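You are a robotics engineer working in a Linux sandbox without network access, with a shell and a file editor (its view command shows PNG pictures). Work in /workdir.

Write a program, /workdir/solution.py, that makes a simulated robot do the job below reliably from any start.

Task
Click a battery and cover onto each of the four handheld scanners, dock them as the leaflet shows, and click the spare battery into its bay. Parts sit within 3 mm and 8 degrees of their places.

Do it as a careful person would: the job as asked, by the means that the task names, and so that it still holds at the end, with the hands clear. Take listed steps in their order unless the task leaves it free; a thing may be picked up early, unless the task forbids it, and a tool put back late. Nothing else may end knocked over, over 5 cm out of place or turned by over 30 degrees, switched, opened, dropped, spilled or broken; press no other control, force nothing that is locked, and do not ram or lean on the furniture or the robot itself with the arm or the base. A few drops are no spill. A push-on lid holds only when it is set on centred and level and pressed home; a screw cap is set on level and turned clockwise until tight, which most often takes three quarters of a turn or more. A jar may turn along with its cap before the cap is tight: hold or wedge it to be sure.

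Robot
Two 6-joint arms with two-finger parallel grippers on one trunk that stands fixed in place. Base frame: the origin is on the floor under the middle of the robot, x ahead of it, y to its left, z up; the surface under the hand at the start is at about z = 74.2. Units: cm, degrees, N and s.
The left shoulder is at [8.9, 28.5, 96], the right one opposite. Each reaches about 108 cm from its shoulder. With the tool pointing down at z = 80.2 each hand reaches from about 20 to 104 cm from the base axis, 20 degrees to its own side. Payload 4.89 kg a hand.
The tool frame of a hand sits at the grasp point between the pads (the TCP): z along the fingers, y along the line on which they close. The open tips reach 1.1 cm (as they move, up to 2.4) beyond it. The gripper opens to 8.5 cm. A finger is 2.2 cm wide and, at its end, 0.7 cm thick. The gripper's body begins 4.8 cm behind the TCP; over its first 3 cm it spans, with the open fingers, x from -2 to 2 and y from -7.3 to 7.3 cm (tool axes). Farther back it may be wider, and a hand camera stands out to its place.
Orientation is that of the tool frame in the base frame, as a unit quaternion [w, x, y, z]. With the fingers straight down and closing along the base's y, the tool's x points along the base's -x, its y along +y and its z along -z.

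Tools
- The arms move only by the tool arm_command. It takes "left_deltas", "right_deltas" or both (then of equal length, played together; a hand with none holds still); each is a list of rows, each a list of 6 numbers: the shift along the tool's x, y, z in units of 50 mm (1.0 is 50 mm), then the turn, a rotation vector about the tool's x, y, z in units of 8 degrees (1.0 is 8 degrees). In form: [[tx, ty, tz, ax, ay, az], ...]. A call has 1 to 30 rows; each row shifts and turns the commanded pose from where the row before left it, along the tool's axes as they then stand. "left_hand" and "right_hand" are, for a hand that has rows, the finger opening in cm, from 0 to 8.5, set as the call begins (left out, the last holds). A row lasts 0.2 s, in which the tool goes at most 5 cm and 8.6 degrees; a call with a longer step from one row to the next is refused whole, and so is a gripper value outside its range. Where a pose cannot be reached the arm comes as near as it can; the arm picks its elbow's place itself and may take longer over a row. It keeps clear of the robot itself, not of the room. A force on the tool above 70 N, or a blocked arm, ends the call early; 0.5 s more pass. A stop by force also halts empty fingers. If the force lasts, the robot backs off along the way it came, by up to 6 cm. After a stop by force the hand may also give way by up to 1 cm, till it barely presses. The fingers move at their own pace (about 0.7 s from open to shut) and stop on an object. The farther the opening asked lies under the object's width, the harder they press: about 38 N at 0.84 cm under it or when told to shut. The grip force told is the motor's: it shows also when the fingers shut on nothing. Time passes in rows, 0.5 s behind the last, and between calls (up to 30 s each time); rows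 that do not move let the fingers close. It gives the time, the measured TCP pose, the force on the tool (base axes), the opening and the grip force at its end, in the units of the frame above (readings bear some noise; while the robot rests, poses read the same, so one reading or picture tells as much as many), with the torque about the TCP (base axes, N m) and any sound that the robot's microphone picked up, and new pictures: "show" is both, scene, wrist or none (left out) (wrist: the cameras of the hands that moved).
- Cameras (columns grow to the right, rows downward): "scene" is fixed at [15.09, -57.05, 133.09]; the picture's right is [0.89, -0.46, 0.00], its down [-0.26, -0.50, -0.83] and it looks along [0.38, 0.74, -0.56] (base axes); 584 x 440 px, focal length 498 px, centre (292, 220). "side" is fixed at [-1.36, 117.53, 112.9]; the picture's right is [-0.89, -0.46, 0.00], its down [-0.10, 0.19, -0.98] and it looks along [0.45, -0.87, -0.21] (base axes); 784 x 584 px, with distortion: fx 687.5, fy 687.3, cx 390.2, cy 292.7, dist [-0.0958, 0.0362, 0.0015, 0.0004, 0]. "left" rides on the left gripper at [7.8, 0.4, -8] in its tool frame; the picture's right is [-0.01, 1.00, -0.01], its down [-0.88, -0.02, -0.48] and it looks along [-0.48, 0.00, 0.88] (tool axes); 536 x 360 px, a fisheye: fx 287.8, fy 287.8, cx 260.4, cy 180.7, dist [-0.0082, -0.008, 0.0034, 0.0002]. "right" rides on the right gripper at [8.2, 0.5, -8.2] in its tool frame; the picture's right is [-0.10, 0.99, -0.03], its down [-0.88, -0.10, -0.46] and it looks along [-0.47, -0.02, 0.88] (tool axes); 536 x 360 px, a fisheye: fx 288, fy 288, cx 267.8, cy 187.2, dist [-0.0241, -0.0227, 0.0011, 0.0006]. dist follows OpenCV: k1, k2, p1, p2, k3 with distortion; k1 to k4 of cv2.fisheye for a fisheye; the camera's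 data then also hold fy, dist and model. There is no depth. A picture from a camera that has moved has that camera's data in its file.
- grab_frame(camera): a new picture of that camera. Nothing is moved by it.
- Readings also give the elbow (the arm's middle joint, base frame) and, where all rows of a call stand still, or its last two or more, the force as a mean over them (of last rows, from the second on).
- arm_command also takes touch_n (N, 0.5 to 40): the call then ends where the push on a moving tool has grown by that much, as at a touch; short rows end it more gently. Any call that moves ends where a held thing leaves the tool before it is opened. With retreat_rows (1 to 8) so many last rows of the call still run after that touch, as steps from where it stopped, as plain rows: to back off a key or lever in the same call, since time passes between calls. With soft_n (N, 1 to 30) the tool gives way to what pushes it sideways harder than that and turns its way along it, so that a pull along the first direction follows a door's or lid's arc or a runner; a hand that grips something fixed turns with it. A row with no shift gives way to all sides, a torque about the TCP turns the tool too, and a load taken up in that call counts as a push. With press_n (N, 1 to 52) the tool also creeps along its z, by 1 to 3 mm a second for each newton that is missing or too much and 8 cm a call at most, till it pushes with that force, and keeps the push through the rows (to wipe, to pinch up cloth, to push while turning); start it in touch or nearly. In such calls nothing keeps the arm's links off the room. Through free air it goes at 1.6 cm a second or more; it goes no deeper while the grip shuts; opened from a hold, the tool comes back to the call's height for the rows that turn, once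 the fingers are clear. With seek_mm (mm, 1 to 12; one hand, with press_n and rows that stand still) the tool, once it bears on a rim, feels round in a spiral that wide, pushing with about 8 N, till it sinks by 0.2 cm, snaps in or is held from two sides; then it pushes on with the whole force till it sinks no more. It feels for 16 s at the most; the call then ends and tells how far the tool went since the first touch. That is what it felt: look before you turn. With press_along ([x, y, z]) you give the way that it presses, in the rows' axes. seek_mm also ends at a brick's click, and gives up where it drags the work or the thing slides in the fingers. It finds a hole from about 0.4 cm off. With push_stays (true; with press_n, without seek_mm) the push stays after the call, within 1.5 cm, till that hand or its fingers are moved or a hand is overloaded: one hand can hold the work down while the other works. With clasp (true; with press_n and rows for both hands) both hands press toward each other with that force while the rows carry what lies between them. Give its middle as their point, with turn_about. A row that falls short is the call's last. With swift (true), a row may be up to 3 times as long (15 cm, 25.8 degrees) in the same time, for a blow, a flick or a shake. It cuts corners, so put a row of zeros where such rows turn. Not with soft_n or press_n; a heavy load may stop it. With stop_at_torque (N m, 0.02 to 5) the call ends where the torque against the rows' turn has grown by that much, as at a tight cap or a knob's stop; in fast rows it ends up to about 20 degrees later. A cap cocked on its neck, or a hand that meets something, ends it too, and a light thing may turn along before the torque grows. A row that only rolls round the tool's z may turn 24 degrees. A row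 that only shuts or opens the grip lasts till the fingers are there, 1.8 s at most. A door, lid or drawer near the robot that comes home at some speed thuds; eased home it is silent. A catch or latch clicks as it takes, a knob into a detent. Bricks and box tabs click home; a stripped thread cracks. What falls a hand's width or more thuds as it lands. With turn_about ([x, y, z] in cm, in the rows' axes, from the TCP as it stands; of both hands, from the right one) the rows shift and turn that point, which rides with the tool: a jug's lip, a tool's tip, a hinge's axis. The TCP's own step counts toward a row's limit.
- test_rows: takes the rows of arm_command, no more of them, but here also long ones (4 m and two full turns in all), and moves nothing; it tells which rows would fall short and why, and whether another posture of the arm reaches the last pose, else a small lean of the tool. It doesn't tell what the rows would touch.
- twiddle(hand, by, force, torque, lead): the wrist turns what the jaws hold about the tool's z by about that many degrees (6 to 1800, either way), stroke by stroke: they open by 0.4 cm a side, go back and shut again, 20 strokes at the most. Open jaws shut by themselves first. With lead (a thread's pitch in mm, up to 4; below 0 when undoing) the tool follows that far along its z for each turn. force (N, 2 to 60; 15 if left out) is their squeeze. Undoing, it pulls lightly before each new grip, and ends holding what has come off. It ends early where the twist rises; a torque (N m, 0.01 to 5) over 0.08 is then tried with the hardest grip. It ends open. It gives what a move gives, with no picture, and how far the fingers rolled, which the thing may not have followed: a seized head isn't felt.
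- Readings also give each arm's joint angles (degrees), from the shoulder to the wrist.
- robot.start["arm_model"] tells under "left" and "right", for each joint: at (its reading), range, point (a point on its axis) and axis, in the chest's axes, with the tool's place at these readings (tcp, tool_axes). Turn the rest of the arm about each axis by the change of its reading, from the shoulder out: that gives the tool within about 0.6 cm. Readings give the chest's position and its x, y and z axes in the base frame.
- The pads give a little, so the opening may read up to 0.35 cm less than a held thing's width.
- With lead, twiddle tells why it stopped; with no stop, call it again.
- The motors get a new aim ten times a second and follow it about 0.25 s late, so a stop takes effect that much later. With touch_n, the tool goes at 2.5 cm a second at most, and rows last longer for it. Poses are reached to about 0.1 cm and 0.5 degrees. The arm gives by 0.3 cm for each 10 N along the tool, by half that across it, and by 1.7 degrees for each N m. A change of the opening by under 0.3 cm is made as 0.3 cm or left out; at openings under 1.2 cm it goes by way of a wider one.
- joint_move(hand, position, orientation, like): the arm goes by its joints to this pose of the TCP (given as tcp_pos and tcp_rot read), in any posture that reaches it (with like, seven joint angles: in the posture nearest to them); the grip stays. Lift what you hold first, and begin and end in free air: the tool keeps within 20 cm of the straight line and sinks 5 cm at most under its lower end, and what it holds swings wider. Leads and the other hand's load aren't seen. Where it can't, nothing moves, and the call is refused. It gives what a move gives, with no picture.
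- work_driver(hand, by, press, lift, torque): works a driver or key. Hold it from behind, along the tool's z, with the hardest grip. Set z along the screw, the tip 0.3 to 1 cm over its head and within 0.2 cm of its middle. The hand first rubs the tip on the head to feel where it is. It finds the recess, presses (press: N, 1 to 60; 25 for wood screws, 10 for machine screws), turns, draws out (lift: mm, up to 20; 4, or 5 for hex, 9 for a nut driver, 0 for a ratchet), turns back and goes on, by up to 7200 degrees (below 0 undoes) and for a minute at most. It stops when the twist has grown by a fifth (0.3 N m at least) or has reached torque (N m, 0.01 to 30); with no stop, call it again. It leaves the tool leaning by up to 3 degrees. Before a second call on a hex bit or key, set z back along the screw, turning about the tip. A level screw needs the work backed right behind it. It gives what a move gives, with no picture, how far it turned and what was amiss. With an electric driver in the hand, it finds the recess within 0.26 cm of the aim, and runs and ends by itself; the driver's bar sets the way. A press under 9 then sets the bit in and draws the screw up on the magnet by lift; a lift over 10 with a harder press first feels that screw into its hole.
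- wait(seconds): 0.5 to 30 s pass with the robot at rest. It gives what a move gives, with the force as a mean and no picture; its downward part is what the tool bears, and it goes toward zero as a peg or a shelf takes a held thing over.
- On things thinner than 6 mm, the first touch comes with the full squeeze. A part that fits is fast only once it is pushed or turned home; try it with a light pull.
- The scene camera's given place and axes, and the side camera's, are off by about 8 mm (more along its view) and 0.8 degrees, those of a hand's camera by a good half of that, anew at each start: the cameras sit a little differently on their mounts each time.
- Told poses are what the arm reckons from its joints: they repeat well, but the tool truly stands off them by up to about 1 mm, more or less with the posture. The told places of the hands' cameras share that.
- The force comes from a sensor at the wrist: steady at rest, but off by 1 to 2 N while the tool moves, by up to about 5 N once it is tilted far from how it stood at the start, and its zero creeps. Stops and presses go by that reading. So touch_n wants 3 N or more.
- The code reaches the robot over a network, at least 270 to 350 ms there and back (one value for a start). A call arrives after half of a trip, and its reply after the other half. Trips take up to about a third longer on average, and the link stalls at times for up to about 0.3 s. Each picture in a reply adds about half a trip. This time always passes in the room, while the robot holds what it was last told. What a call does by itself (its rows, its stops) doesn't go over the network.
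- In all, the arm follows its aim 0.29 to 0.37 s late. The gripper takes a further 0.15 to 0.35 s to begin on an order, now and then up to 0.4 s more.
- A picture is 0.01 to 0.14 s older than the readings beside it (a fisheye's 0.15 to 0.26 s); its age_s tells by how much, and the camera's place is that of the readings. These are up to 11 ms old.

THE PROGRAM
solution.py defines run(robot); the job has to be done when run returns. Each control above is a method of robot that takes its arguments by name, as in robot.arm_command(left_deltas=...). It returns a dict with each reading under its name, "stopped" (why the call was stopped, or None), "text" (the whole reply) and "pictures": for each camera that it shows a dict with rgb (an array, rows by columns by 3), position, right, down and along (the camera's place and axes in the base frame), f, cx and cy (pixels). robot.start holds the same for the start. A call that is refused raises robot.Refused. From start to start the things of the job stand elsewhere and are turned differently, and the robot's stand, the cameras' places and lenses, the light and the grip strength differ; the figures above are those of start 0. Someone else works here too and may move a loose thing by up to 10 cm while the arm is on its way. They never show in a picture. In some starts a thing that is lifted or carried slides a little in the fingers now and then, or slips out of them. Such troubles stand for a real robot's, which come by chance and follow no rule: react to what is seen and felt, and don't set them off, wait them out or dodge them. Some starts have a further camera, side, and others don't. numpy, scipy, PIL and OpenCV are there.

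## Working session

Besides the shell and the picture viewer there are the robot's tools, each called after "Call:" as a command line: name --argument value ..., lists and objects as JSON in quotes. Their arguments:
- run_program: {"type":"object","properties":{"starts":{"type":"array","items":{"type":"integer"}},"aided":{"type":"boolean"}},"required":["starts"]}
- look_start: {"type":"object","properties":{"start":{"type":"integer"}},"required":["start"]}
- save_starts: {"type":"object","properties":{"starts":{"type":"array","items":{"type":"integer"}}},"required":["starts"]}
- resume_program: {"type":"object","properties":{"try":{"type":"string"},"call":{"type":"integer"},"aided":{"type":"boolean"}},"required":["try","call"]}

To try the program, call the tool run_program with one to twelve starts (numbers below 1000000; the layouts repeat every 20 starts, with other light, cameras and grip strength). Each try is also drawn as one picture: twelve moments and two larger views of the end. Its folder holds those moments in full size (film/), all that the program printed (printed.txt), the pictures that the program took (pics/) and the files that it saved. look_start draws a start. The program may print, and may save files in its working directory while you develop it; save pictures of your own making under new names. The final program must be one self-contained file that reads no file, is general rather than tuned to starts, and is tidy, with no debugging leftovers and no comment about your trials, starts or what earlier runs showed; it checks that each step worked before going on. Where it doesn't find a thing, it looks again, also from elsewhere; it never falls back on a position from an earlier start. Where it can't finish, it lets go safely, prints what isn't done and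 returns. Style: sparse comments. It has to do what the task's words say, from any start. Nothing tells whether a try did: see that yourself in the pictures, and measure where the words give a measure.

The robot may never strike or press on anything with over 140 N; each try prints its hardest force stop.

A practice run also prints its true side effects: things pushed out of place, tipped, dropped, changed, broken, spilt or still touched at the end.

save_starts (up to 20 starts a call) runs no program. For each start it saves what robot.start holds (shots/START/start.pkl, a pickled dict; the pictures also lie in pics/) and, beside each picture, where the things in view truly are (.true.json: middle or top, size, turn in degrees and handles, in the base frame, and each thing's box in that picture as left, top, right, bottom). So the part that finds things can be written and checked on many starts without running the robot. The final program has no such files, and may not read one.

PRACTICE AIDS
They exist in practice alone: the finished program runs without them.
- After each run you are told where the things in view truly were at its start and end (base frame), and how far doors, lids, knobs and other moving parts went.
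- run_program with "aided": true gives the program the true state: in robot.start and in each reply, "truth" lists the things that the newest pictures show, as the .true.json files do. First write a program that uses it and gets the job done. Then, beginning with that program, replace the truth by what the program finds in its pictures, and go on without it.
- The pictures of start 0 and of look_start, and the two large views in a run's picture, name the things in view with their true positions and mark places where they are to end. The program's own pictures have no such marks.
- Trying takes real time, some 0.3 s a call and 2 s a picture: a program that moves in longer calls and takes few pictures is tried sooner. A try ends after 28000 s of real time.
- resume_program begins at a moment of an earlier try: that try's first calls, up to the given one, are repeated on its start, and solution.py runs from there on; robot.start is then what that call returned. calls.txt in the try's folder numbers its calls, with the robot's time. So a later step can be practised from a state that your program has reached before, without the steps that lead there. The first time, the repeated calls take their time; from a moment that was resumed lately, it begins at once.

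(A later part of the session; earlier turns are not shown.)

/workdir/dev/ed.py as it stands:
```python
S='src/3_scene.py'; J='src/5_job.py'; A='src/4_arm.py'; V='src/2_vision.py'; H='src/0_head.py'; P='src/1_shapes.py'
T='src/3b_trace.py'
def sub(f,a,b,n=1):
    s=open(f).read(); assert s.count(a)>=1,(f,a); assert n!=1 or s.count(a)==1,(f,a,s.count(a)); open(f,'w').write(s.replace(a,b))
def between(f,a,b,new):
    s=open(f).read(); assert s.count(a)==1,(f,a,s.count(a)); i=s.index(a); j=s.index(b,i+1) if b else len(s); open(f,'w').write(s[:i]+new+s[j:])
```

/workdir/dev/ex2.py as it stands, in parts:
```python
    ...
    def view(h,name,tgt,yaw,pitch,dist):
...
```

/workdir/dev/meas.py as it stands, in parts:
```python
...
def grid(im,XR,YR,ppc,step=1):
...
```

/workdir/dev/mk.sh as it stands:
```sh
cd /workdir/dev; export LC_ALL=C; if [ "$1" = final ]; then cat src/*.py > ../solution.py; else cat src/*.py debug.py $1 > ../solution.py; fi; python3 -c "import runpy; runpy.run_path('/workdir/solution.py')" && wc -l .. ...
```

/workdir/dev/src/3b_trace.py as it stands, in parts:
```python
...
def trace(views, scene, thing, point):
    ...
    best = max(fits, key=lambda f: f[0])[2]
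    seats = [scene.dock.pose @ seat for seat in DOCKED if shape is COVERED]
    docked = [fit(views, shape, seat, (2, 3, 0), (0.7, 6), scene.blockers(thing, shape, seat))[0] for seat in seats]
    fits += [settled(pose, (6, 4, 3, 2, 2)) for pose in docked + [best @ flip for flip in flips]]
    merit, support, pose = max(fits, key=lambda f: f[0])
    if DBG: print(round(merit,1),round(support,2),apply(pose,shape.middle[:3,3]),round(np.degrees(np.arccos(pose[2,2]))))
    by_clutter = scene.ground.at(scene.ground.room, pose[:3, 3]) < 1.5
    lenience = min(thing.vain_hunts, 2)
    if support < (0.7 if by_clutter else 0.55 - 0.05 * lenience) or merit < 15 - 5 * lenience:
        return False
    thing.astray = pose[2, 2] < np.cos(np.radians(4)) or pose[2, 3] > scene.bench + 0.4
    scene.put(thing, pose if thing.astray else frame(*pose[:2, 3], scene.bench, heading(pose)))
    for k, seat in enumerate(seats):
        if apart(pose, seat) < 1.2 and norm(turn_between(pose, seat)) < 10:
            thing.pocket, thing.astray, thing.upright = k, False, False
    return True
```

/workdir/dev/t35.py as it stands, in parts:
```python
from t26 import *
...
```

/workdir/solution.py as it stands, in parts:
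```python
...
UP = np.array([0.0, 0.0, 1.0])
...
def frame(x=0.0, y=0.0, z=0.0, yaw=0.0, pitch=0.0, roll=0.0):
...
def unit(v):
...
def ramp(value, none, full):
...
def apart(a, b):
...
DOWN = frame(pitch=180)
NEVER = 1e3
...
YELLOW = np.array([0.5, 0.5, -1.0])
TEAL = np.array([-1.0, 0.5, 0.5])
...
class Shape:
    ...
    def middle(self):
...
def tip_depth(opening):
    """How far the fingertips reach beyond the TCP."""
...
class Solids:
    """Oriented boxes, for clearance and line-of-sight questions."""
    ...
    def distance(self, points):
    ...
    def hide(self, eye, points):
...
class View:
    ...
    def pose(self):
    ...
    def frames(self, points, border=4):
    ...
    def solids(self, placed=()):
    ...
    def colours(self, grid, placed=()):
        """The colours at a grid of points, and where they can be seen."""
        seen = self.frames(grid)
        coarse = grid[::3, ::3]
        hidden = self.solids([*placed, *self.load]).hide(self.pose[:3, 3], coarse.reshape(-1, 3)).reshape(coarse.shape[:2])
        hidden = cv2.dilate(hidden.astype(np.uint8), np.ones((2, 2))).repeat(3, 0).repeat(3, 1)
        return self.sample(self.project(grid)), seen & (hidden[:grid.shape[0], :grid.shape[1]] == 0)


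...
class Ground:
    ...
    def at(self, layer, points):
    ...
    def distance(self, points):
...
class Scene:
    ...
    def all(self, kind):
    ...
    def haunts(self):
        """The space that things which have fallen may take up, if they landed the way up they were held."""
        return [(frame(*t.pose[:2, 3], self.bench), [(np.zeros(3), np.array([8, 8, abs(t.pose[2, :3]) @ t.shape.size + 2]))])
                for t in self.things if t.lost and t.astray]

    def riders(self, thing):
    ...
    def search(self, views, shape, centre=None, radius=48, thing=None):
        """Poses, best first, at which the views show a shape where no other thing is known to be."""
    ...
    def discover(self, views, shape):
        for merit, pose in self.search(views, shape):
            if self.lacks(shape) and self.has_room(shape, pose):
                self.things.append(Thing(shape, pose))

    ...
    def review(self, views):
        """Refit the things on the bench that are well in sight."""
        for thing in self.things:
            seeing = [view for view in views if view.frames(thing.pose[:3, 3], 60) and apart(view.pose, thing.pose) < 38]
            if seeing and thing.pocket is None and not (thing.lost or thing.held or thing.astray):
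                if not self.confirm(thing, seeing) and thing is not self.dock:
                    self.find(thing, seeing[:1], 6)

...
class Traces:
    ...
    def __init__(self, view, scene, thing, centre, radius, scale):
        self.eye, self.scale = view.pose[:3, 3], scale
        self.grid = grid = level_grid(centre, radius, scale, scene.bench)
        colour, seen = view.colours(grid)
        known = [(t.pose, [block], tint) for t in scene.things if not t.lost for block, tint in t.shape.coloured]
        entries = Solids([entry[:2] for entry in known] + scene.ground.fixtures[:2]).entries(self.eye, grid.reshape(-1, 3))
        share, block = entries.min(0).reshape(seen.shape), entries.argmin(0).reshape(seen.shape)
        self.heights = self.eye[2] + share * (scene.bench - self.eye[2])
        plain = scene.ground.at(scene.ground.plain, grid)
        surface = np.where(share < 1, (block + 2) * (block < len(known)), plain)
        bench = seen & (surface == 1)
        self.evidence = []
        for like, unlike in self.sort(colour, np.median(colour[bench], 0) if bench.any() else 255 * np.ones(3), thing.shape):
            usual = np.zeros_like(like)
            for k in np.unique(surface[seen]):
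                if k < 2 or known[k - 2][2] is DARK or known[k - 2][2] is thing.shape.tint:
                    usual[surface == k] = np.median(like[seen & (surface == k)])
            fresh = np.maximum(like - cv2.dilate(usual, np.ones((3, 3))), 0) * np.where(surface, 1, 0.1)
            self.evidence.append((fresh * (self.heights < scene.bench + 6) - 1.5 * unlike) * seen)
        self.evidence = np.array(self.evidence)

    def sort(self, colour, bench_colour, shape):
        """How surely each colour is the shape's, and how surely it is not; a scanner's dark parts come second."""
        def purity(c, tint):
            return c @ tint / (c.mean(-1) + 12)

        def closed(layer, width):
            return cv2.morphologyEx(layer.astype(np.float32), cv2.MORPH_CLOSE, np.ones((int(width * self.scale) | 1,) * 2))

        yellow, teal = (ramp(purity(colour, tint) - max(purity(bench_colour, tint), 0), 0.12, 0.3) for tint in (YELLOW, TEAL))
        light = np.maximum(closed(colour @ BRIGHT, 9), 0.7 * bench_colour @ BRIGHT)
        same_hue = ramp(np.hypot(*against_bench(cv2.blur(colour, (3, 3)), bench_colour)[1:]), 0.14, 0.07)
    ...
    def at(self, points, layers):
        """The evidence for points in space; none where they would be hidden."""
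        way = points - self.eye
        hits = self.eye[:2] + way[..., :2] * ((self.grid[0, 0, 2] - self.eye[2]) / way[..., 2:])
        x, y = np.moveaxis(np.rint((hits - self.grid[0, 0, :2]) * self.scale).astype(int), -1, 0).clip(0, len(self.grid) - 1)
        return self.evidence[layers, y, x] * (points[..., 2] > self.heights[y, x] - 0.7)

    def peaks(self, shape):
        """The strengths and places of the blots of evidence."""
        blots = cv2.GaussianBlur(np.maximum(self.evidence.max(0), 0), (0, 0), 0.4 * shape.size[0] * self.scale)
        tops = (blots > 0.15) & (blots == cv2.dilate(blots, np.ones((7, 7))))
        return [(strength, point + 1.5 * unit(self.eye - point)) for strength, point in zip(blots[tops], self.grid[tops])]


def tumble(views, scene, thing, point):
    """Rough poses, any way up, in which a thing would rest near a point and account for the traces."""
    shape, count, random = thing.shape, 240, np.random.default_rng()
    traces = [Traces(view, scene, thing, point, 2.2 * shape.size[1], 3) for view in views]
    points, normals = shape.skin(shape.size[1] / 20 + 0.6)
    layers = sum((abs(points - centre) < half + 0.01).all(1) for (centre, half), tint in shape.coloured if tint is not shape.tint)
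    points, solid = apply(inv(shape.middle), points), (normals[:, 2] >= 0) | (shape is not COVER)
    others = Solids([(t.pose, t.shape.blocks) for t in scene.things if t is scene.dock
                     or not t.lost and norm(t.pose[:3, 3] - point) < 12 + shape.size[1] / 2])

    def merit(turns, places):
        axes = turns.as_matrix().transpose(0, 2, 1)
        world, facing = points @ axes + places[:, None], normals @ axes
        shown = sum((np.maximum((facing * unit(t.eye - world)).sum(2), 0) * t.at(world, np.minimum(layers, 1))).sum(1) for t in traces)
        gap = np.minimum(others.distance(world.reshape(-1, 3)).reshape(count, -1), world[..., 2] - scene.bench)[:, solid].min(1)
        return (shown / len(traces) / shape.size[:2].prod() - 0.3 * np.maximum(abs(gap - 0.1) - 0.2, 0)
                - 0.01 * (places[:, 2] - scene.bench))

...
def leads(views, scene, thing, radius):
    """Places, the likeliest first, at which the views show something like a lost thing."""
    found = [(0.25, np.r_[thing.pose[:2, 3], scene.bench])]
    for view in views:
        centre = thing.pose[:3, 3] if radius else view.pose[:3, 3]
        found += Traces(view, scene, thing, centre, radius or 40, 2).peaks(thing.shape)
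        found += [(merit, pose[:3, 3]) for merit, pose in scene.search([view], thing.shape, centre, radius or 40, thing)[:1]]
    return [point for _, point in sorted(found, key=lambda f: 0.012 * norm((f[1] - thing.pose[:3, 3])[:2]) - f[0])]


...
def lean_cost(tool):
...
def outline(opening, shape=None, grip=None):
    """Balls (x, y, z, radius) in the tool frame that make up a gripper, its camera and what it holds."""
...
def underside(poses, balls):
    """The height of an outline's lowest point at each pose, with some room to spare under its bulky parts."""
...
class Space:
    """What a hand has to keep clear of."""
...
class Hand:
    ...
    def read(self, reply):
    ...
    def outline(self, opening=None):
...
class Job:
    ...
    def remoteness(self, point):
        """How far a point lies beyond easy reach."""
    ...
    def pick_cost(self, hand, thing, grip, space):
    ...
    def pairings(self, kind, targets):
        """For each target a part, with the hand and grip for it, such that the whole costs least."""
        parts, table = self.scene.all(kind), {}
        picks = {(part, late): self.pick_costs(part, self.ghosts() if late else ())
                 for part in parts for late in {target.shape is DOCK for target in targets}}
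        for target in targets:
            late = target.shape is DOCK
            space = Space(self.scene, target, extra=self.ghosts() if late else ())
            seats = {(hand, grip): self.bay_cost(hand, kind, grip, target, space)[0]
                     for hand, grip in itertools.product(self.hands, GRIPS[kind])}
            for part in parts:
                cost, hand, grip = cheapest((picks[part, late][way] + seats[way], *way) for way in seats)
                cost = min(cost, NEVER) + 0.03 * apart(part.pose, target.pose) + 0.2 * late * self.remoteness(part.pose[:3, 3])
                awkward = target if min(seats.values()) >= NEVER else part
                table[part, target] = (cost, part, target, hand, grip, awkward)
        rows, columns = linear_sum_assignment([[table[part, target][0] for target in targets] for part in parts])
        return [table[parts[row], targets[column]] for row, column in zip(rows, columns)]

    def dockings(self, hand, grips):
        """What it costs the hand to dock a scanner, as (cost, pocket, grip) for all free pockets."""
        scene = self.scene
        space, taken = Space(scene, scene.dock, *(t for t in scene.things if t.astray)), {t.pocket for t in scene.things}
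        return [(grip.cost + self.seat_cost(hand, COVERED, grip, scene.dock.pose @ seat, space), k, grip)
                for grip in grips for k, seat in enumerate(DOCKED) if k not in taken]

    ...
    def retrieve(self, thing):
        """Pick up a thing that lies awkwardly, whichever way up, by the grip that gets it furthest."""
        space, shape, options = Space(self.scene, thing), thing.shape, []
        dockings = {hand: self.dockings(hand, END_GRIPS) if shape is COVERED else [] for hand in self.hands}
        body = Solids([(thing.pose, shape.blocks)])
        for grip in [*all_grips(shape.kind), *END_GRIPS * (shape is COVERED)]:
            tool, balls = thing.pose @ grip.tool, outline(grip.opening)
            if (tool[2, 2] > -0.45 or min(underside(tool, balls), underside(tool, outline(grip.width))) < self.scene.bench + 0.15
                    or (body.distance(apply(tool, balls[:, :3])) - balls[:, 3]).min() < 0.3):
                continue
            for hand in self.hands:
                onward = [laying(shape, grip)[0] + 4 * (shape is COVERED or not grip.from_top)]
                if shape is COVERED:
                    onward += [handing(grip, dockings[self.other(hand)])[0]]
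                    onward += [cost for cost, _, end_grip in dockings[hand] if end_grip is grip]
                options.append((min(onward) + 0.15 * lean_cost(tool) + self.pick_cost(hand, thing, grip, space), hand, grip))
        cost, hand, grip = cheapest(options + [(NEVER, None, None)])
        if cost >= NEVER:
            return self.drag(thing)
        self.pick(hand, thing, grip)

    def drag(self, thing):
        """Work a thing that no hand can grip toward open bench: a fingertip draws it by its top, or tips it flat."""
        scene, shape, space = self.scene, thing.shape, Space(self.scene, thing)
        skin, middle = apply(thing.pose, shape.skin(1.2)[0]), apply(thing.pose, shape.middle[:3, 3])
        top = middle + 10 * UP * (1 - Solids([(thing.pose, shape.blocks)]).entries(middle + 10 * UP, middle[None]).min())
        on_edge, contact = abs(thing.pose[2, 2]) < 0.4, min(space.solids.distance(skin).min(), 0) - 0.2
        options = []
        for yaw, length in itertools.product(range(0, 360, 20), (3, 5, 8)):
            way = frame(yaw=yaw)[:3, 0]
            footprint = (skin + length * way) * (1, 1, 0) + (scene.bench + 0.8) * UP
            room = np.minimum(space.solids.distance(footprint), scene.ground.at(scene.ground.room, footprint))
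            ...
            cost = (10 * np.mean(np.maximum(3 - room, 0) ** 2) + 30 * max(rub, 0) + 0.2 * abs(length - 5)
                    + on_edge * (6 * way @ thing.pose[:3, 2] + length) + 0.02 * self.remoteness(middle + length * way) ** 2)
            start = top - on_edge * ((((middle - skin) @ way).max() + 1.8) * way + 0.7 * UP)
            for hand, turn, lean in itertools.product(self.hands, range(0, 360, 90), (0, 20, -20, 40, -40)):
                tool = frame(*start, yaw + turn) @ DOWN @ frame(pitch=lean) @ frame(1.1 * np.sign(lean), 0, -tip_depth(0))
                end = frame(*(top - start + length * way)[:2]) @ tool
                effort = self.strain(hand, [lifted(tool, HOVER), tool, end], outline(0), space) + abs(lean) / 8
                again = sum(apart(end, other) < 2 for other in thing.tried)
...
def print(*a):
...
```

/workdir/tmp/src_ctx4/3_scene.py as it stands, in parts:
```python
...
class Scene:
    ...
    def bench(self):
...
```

View /workdir/tmp/m1.png

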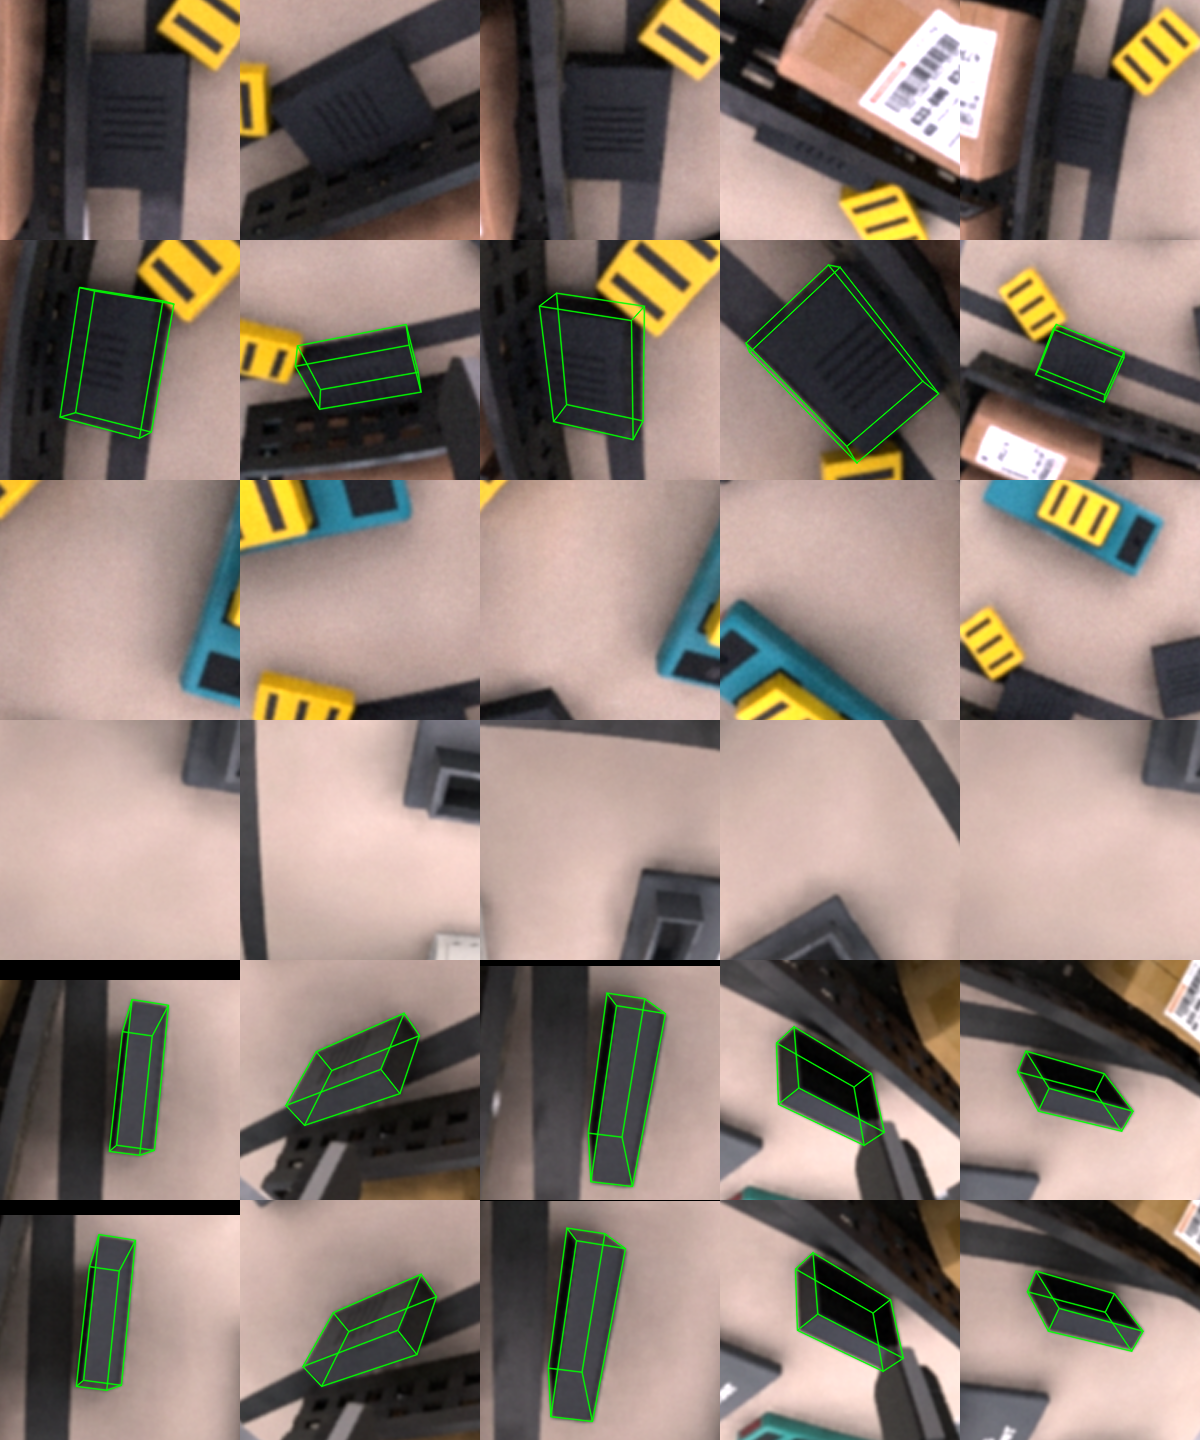

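```bash
cd /workdir/dev && export OMP_NUM_THREADS=1 && sed -i '/if DBG/d' src/3b_trace.py && sed -i 's/0.55 - 0.05 \* lenience) or merit < 15 - 5 \* lenience/0.55 - 0.04 * lenience) or merit < 15 - 3 * lenience/' src/3b_trace.py && (timeout 570 python3 t35.py '025*' COVER > ../tmp/a.txt 2>&1 & timeout 570 python3 t35.py '02[67]*' COVER > ../tmp/b.txt 2>&1; wait); cat ../tmp/a.txt ../tmp/b.txt; awk 'length>120 {print FILENAME":"FNR": "length}' src/*.py
```

```text
025_start242 53 False COVER 77.4 22.6 8.5 49 -> False False
025_start242 55 False COVER 77.4 22.6 8.5 49 -> False False
025_start242 66 False COVER 66.4 16.5 10.0 16 -> True [66.12 16.42 76.2 ] yaw -174 tilt 23
025_start242 70 False COVER 66.4 16.5 10.0 16 -> True [66.14 16.42 76.21] yaw 6 tilt 23
025_start242 80 False COVER 66.4 16.5 10.0 16 -> False False
025_start242 87 True COVER 45.6 25.7 3.3 93 -> True [66.15 16.41 76.18] yaw 6 tilt 23
025_start242 92 False COVER 45.6 25.7 3.3 93 -> False False
025_start242 96 False COVER 45.6 25.7 3.3 93 -> True [66.13 16.4  76.2 ] yaw -174 tilt 22
025_start242 101 False COVER 45.6 25.7 3.3 93 -> False False
025_start246 58 False COVER 51.1 -6.9 8.7 45 -> False False
025_start246 62 False COVER 51.1 -6.9 8.7 45 -> False False
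025_start246 72 False COVER 51.1 -6.9 8.7 45 -> False False
025_start246 98 True COVER 46.5 -8.6 1.6 176 -> True [46.51 -8.04 74.02] yaw -86 tilt 179
24 5
026_start243 73 False COVER 75.8 7.4 8.3 52 -> True [76.35  7.92 77.3 ] yaw -73 tilt 26
026_start243 78 False COVER 75.8 7.4 8.3 52 -> False False
026_start243 83 False COVER 75.8 7.4 8.3 52 -> False False
026_start244 98 False COVER 47.1 -25.4 0.0 0 -> False False
026_start244 102 False COVER 47.1 -25.4 0.0 0 -> False False
026_start244 107 False COVER 47.1 -25.4 0.0 0 -> False False
026_start244 221 True COVER 65.9 -49.3 2.5 141 -> False False
026_start244 226 False COVER 65.9 -49.3 2.5 141 -> False False
026_start244 230 False COVER 65.9 -49.3 2.5 141 -> False False
026_start244 241 False COVER 65.9 -49.3 2.5 141 -> False False
027_start256 35 False COVER 55.0 -12.0 10.0 33 -> True [57.27 -6.28 75.81] yaw -83 tilt 160
027_start256 39 False COVER 55.0 -12.0 10.0 33 -> False False
027_start256 44 False COVER 55.0 -12.0 10.0 33 -> False False
79 3
src/2_vision.py:56: 123
src/3_scene.py:133: 125
src/3_scene.py:217: 121
src/3b_trace.py:13: 123
src/3b_trace.py:20: 125
src/3b_trace.py:35: 123
src/3b_trace.py:37: 126
src/3b_trace.py:54: 125
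src/3b_trace.py:61: 122
src/3b_trace.py:69: 130
src/3b_trace.py:77: 135
src/3b_trace.py:78: 128
src/3b_trace.py:113: 125
src/5_job.py:224: 127
src/5_job.py:233: 121
src/5_job.py:332: 129
src/5_job.py:340: 125
src/5_job.py:350: 121
src/5_job.py:359: 124
src/5_job.py:362: 122
```

```bash
cd /workdir/dev && export OMP_NUM_THREADS=1 && python3 - <<'E'
from ed import *
sub(V,'''        hidden = self.solids([*placed, *self.load]).hide(self.pose[:3, 3], coarse.reshape(-1, 3)).reshape(coarse.shape[:2])
        hidden = cv2.dilate(hidden.astype(np.uint8), np.ones((2, 2))).repeat(3, 0).repeat(3, 1)
''','''        hidden = self.solids([*placed, *self.load]).hide(self.pose[:3, 3], coarse.reshape(-1, 3))
        hidden = cv2.dilate(hidden.reshape(coarse.shape[:2]).astype(np.uint8), np.ones((2, 2)))
        hidden = hidden.repeat(3, 0).repeat(3, 1)
''')
sub(S,'''        return [(frame(*t.pose[:2, 3], self.bench), [(np.zeros(3), np.array([8, 8, abs(t.pose[2, :3]) @ t.shape.size + 2]))])
                for t in self.things if t.lost and t.astray]
''','''        fallen = [(t.pose[:2, 3], abs(t.pose[2, :3]) @ t.shape.size) for t in self.things if t.lost and t.astray]
        return [(frame(*place, self.bench), [(np.zeros(3), np.array([8, 8, height + 2]))]) for place, height in fallen]
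''')
sub(S,'''[view for view in views if view.frames(thing.pose[:3, 3], 60) and apart(view.pose, thing.pose) < 38]''','''[v for v in views if v.frames(thing.pose[:3, 3], 60) and apart(v.pose, thing.pose) < 38]''')
sub(T,'''        entries = Solids([entry[:2] for entry in known] + scene.ground.fixtures[:2]).entries(self.eye, grid.reshape(-1, 3))
''','''        solids = Solids([entry[:2] for entry in known] + scene.ground.fixtures[:2])
        entries = solids.entries(self.eye, grid.reshape(-1, 3))
''')
sub(T,'''        self.evidence = []
        for like, unlike in self.sort(colour, np.median(colour[bench], 0) if bench.any() else 255 * np.ones(3), thing.shape):
''','''        bench_colour = np.median(colour[bench], 0) if bench.any() else 255 * np.ones(3)
        self.evidence = []
        for like, unlike in self.sort(colour, bench_colour, thing.shape):
''')
sub(T,'''        def purity(c, tint):
            return c @ tint / (c.mean(-1) + 12)

        def closed(layer, width):
            return cv2.morphologyEx(layer.astype(np.float32), cv2.MORPH_CLOSE, np.ones((int(width * self.scale) | 1,) * 2))

        yellow, teal = (ramp(purity(colour, tint) - max(purity(bench_colour, tint), 0), 0.12, 0.3) for tint in (YELLOW, TEAL))
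''','''        def tinted(tint):
            purity, usual = (c @ tint / (c.mean(-1) + 12) for c in (colour, bench_colour))
            return ramp(purity - max(usual, 0), 0.12, 0.3)

        def closed(layer, width):
            size = int(width * self.scale) | 1
            return cv2.morphologyEx(layer.astype(np.float32), cv2.MORPH_CLOSE, np.ones((size, size)))

        yellow, teal = tinted(YELLOW), tinted(TEAL)
''')
sub(T,'''        x, y = np.moveaxis(np.rint((hits - self.grid[0, 0, :2]) * self.scale).astype(int), -1, 0).clip(0, len(self.grid) - 1)
''','''        index = np.rint((hits - self.grid[0, 0, :2]) * self.scale).astype(int)
        x, y = np.moveaxis(index.clip(0, len(self.grid) - 1), -1, 0)
''')
sub(T,'''        return [(strength, point + 1.5 * unit(self.eye - point)) for strength, point in zip(blots[tops], self.grid[tops])]
''','''        points = self.grid[tops]
        return list(zip(blots[tops], points + 1.5 * unit(self.eye - points)))
''')
sub(T,'''    layers = sum((abs(points - centre) < half + 0.01).all(1) for (centre, half), tint in shape.coloured if tint is not shape.tint)
''','''    inlays = [block for block, tint in shape.coloured if tint is not shape.tint]
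    layers = np.minimum(sum((abs(points - centre) < half + 0.01).all(1) for centre, half in inlays), 1)
''')
sub(T,'''        shown = sum((np.maximum((facing * unit(t.eye - world)).sum(2), 0) * t.at(world, np.minimum(layers, 1))).sum(1) for t in traces)
        gap = np.minimum(others.distance(world.reshape(-1, 3)).reshape(count, -1), world[..., 2] - scene.bench)[:, solid].min(1)
''','''        shown = sum(((facing * unit(t.eye - world)).sum(2).clip(0) * t.at(world, layers)).sum(1) for t in traces)
        gaps = np.minimum(others.distance(world.reshape(-1, 3)).reshape(count, -1), world[..., 2] - scene.bench)
        gap = gaps[:, solid].min(1)
''')
sub(T,'''        found += [(merit, pose[:3, 3]) for merit, pose in scene.search([view], thing.shape, centre, radius or 40, thing)[:1]]
''','''        lying = scene.search([view], thing.shape, centre, radius or 40, thing)
        found += [(merit, pose[:3, 3]) for merit, pose in lying[:1]]
''')
sub(J,'''                cost = min(cost, NEVER) + 0.03 * apart(part.pose, target.pose) + 0.2 * late * self.remoteness(part.pose[:3, 3])
''','''                cost = min(cost, NEVER) + 0.03 * apart(part.pose, target.pose)
                cost += 0.2 * late * self.remoteness(part.pose[:3, 3])
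''')
sub(J,'''        space, taken = Space(scene, scene.dock, *(t for t in scene.things if t.astray)), {t.pocket for t in scene.things}
''','''        space = Space(scene, scene.dock, *(t for t in scene.things if t.astray))
        taken = {t.pocket for t in scene.things}
''')
sub(J,'''            if (tool[2, 2] > -0.45 or min(underside(tool, balls), underside(tool, outline(grip.width))) < self.scene.bench + 0.15
''','''            lowest = min(underside(tool, balls), underside(tool, outline(grip.width)))
            if (tool[2, 2] > -0.45 or lowest < self.scene.bench + 0.15
''')
sub(J,'''                options.append((min(onward) + 0.15 * lean_cost(tool) + self.pick_cost(hand, thing, grip, space), hand, grip))
''','''                cost = min(onward) + 0.15 * lean_cost(tool) + self.pick_cost(hand, thing, grip, space)
                options.append((cost, hand, grip))
''')
sub(J,'''        top = middle + 10 * UP * (1 - Solids([(thing.pose, shape.blocks)]).entries(middle + 10 * UP, middle[None]).min())
''','''        above = middle + 10 * UP
        top = above - 10 * UP * Solids([(thing.pose, shape.blocks)]).entries(above, middle[None]).min()
''')
sub(J,'''                    + on_edge * (6 * way @ thing.pose[:3, 2] + length) + 0.02 * self.remoteness(middle + length * way) ** 2)
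''','''                    + on_edge * (6 * way @ thing.pose[:3, 2] + length)
                    + 0.02 * self.remoteness(middle + length * way) ** 2)
''')
sub(J,'''                tool = frame(*start, yaw + turn) @ DOWN @ frame(pitch=lean) @ frame(1.1 * np.sign(lean), 0, -tip_depth(0))
''','''                tip = frame(*start, yaw + turn) @ DOWN @ frame(pitch=lean)
                tool = tip @ frame(1.1 * np.sign(lean), 0, -tip_depth(0))
''')
sub(S,'''        for merit, pose in self.search(views, shape):
            if self.lacks''','''        for _, pose in self.search(views, shape):
            if self.lacks''')
E
awk 'length>120 {print FILENAME":"FNR": "length}' src/*.py; bash mk.sh final; python3 -m pyflakes ../solution.py 2>&1 | head; python3 - <<'E'
import re,collections
s=open('/workdir/solution.py').read()
names=re.findall(r'def (\w+)|^(\w+) = |self\.(\w+)',s,re.M)
for n in sorted({x for t in names for x in t if x}):
    if len(re.findall(r'\b'+n+r'\b',s))<2: print('unused',n)
E
python3 t42.py 034_start281:87 034_start281:22 034_start277:65; df -h /workdir | tail -1
```

```text
1882 ../solution.py
python3.13: No module named pyflakes
unused run
034_start281:87 False [ 59.66 -15.98  80.64] yaw -125 tilt 0 0.17 496 [([57.3, -21.5, 76.7], 75.0, 0), ([58.8, -17.7, 76.5], 75.0, 122)]
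034_start281:22 True [ 66.28 -17.46  75.64] yaw 120 tilt 164 0.87 151 [([66.3, -17.5, 75.6], -59.0, 165), ([57.3, -21.4, 76.6], -106.0, 0)]
034_start277:65 True [ 74.48 -20.15  76.2 ] yaw -85 tilt 90 0.91 197 [([74.4, -20.1, 76.1], -81.0, 90)]
/dev/vda        252G   11G   72G  13% /
```

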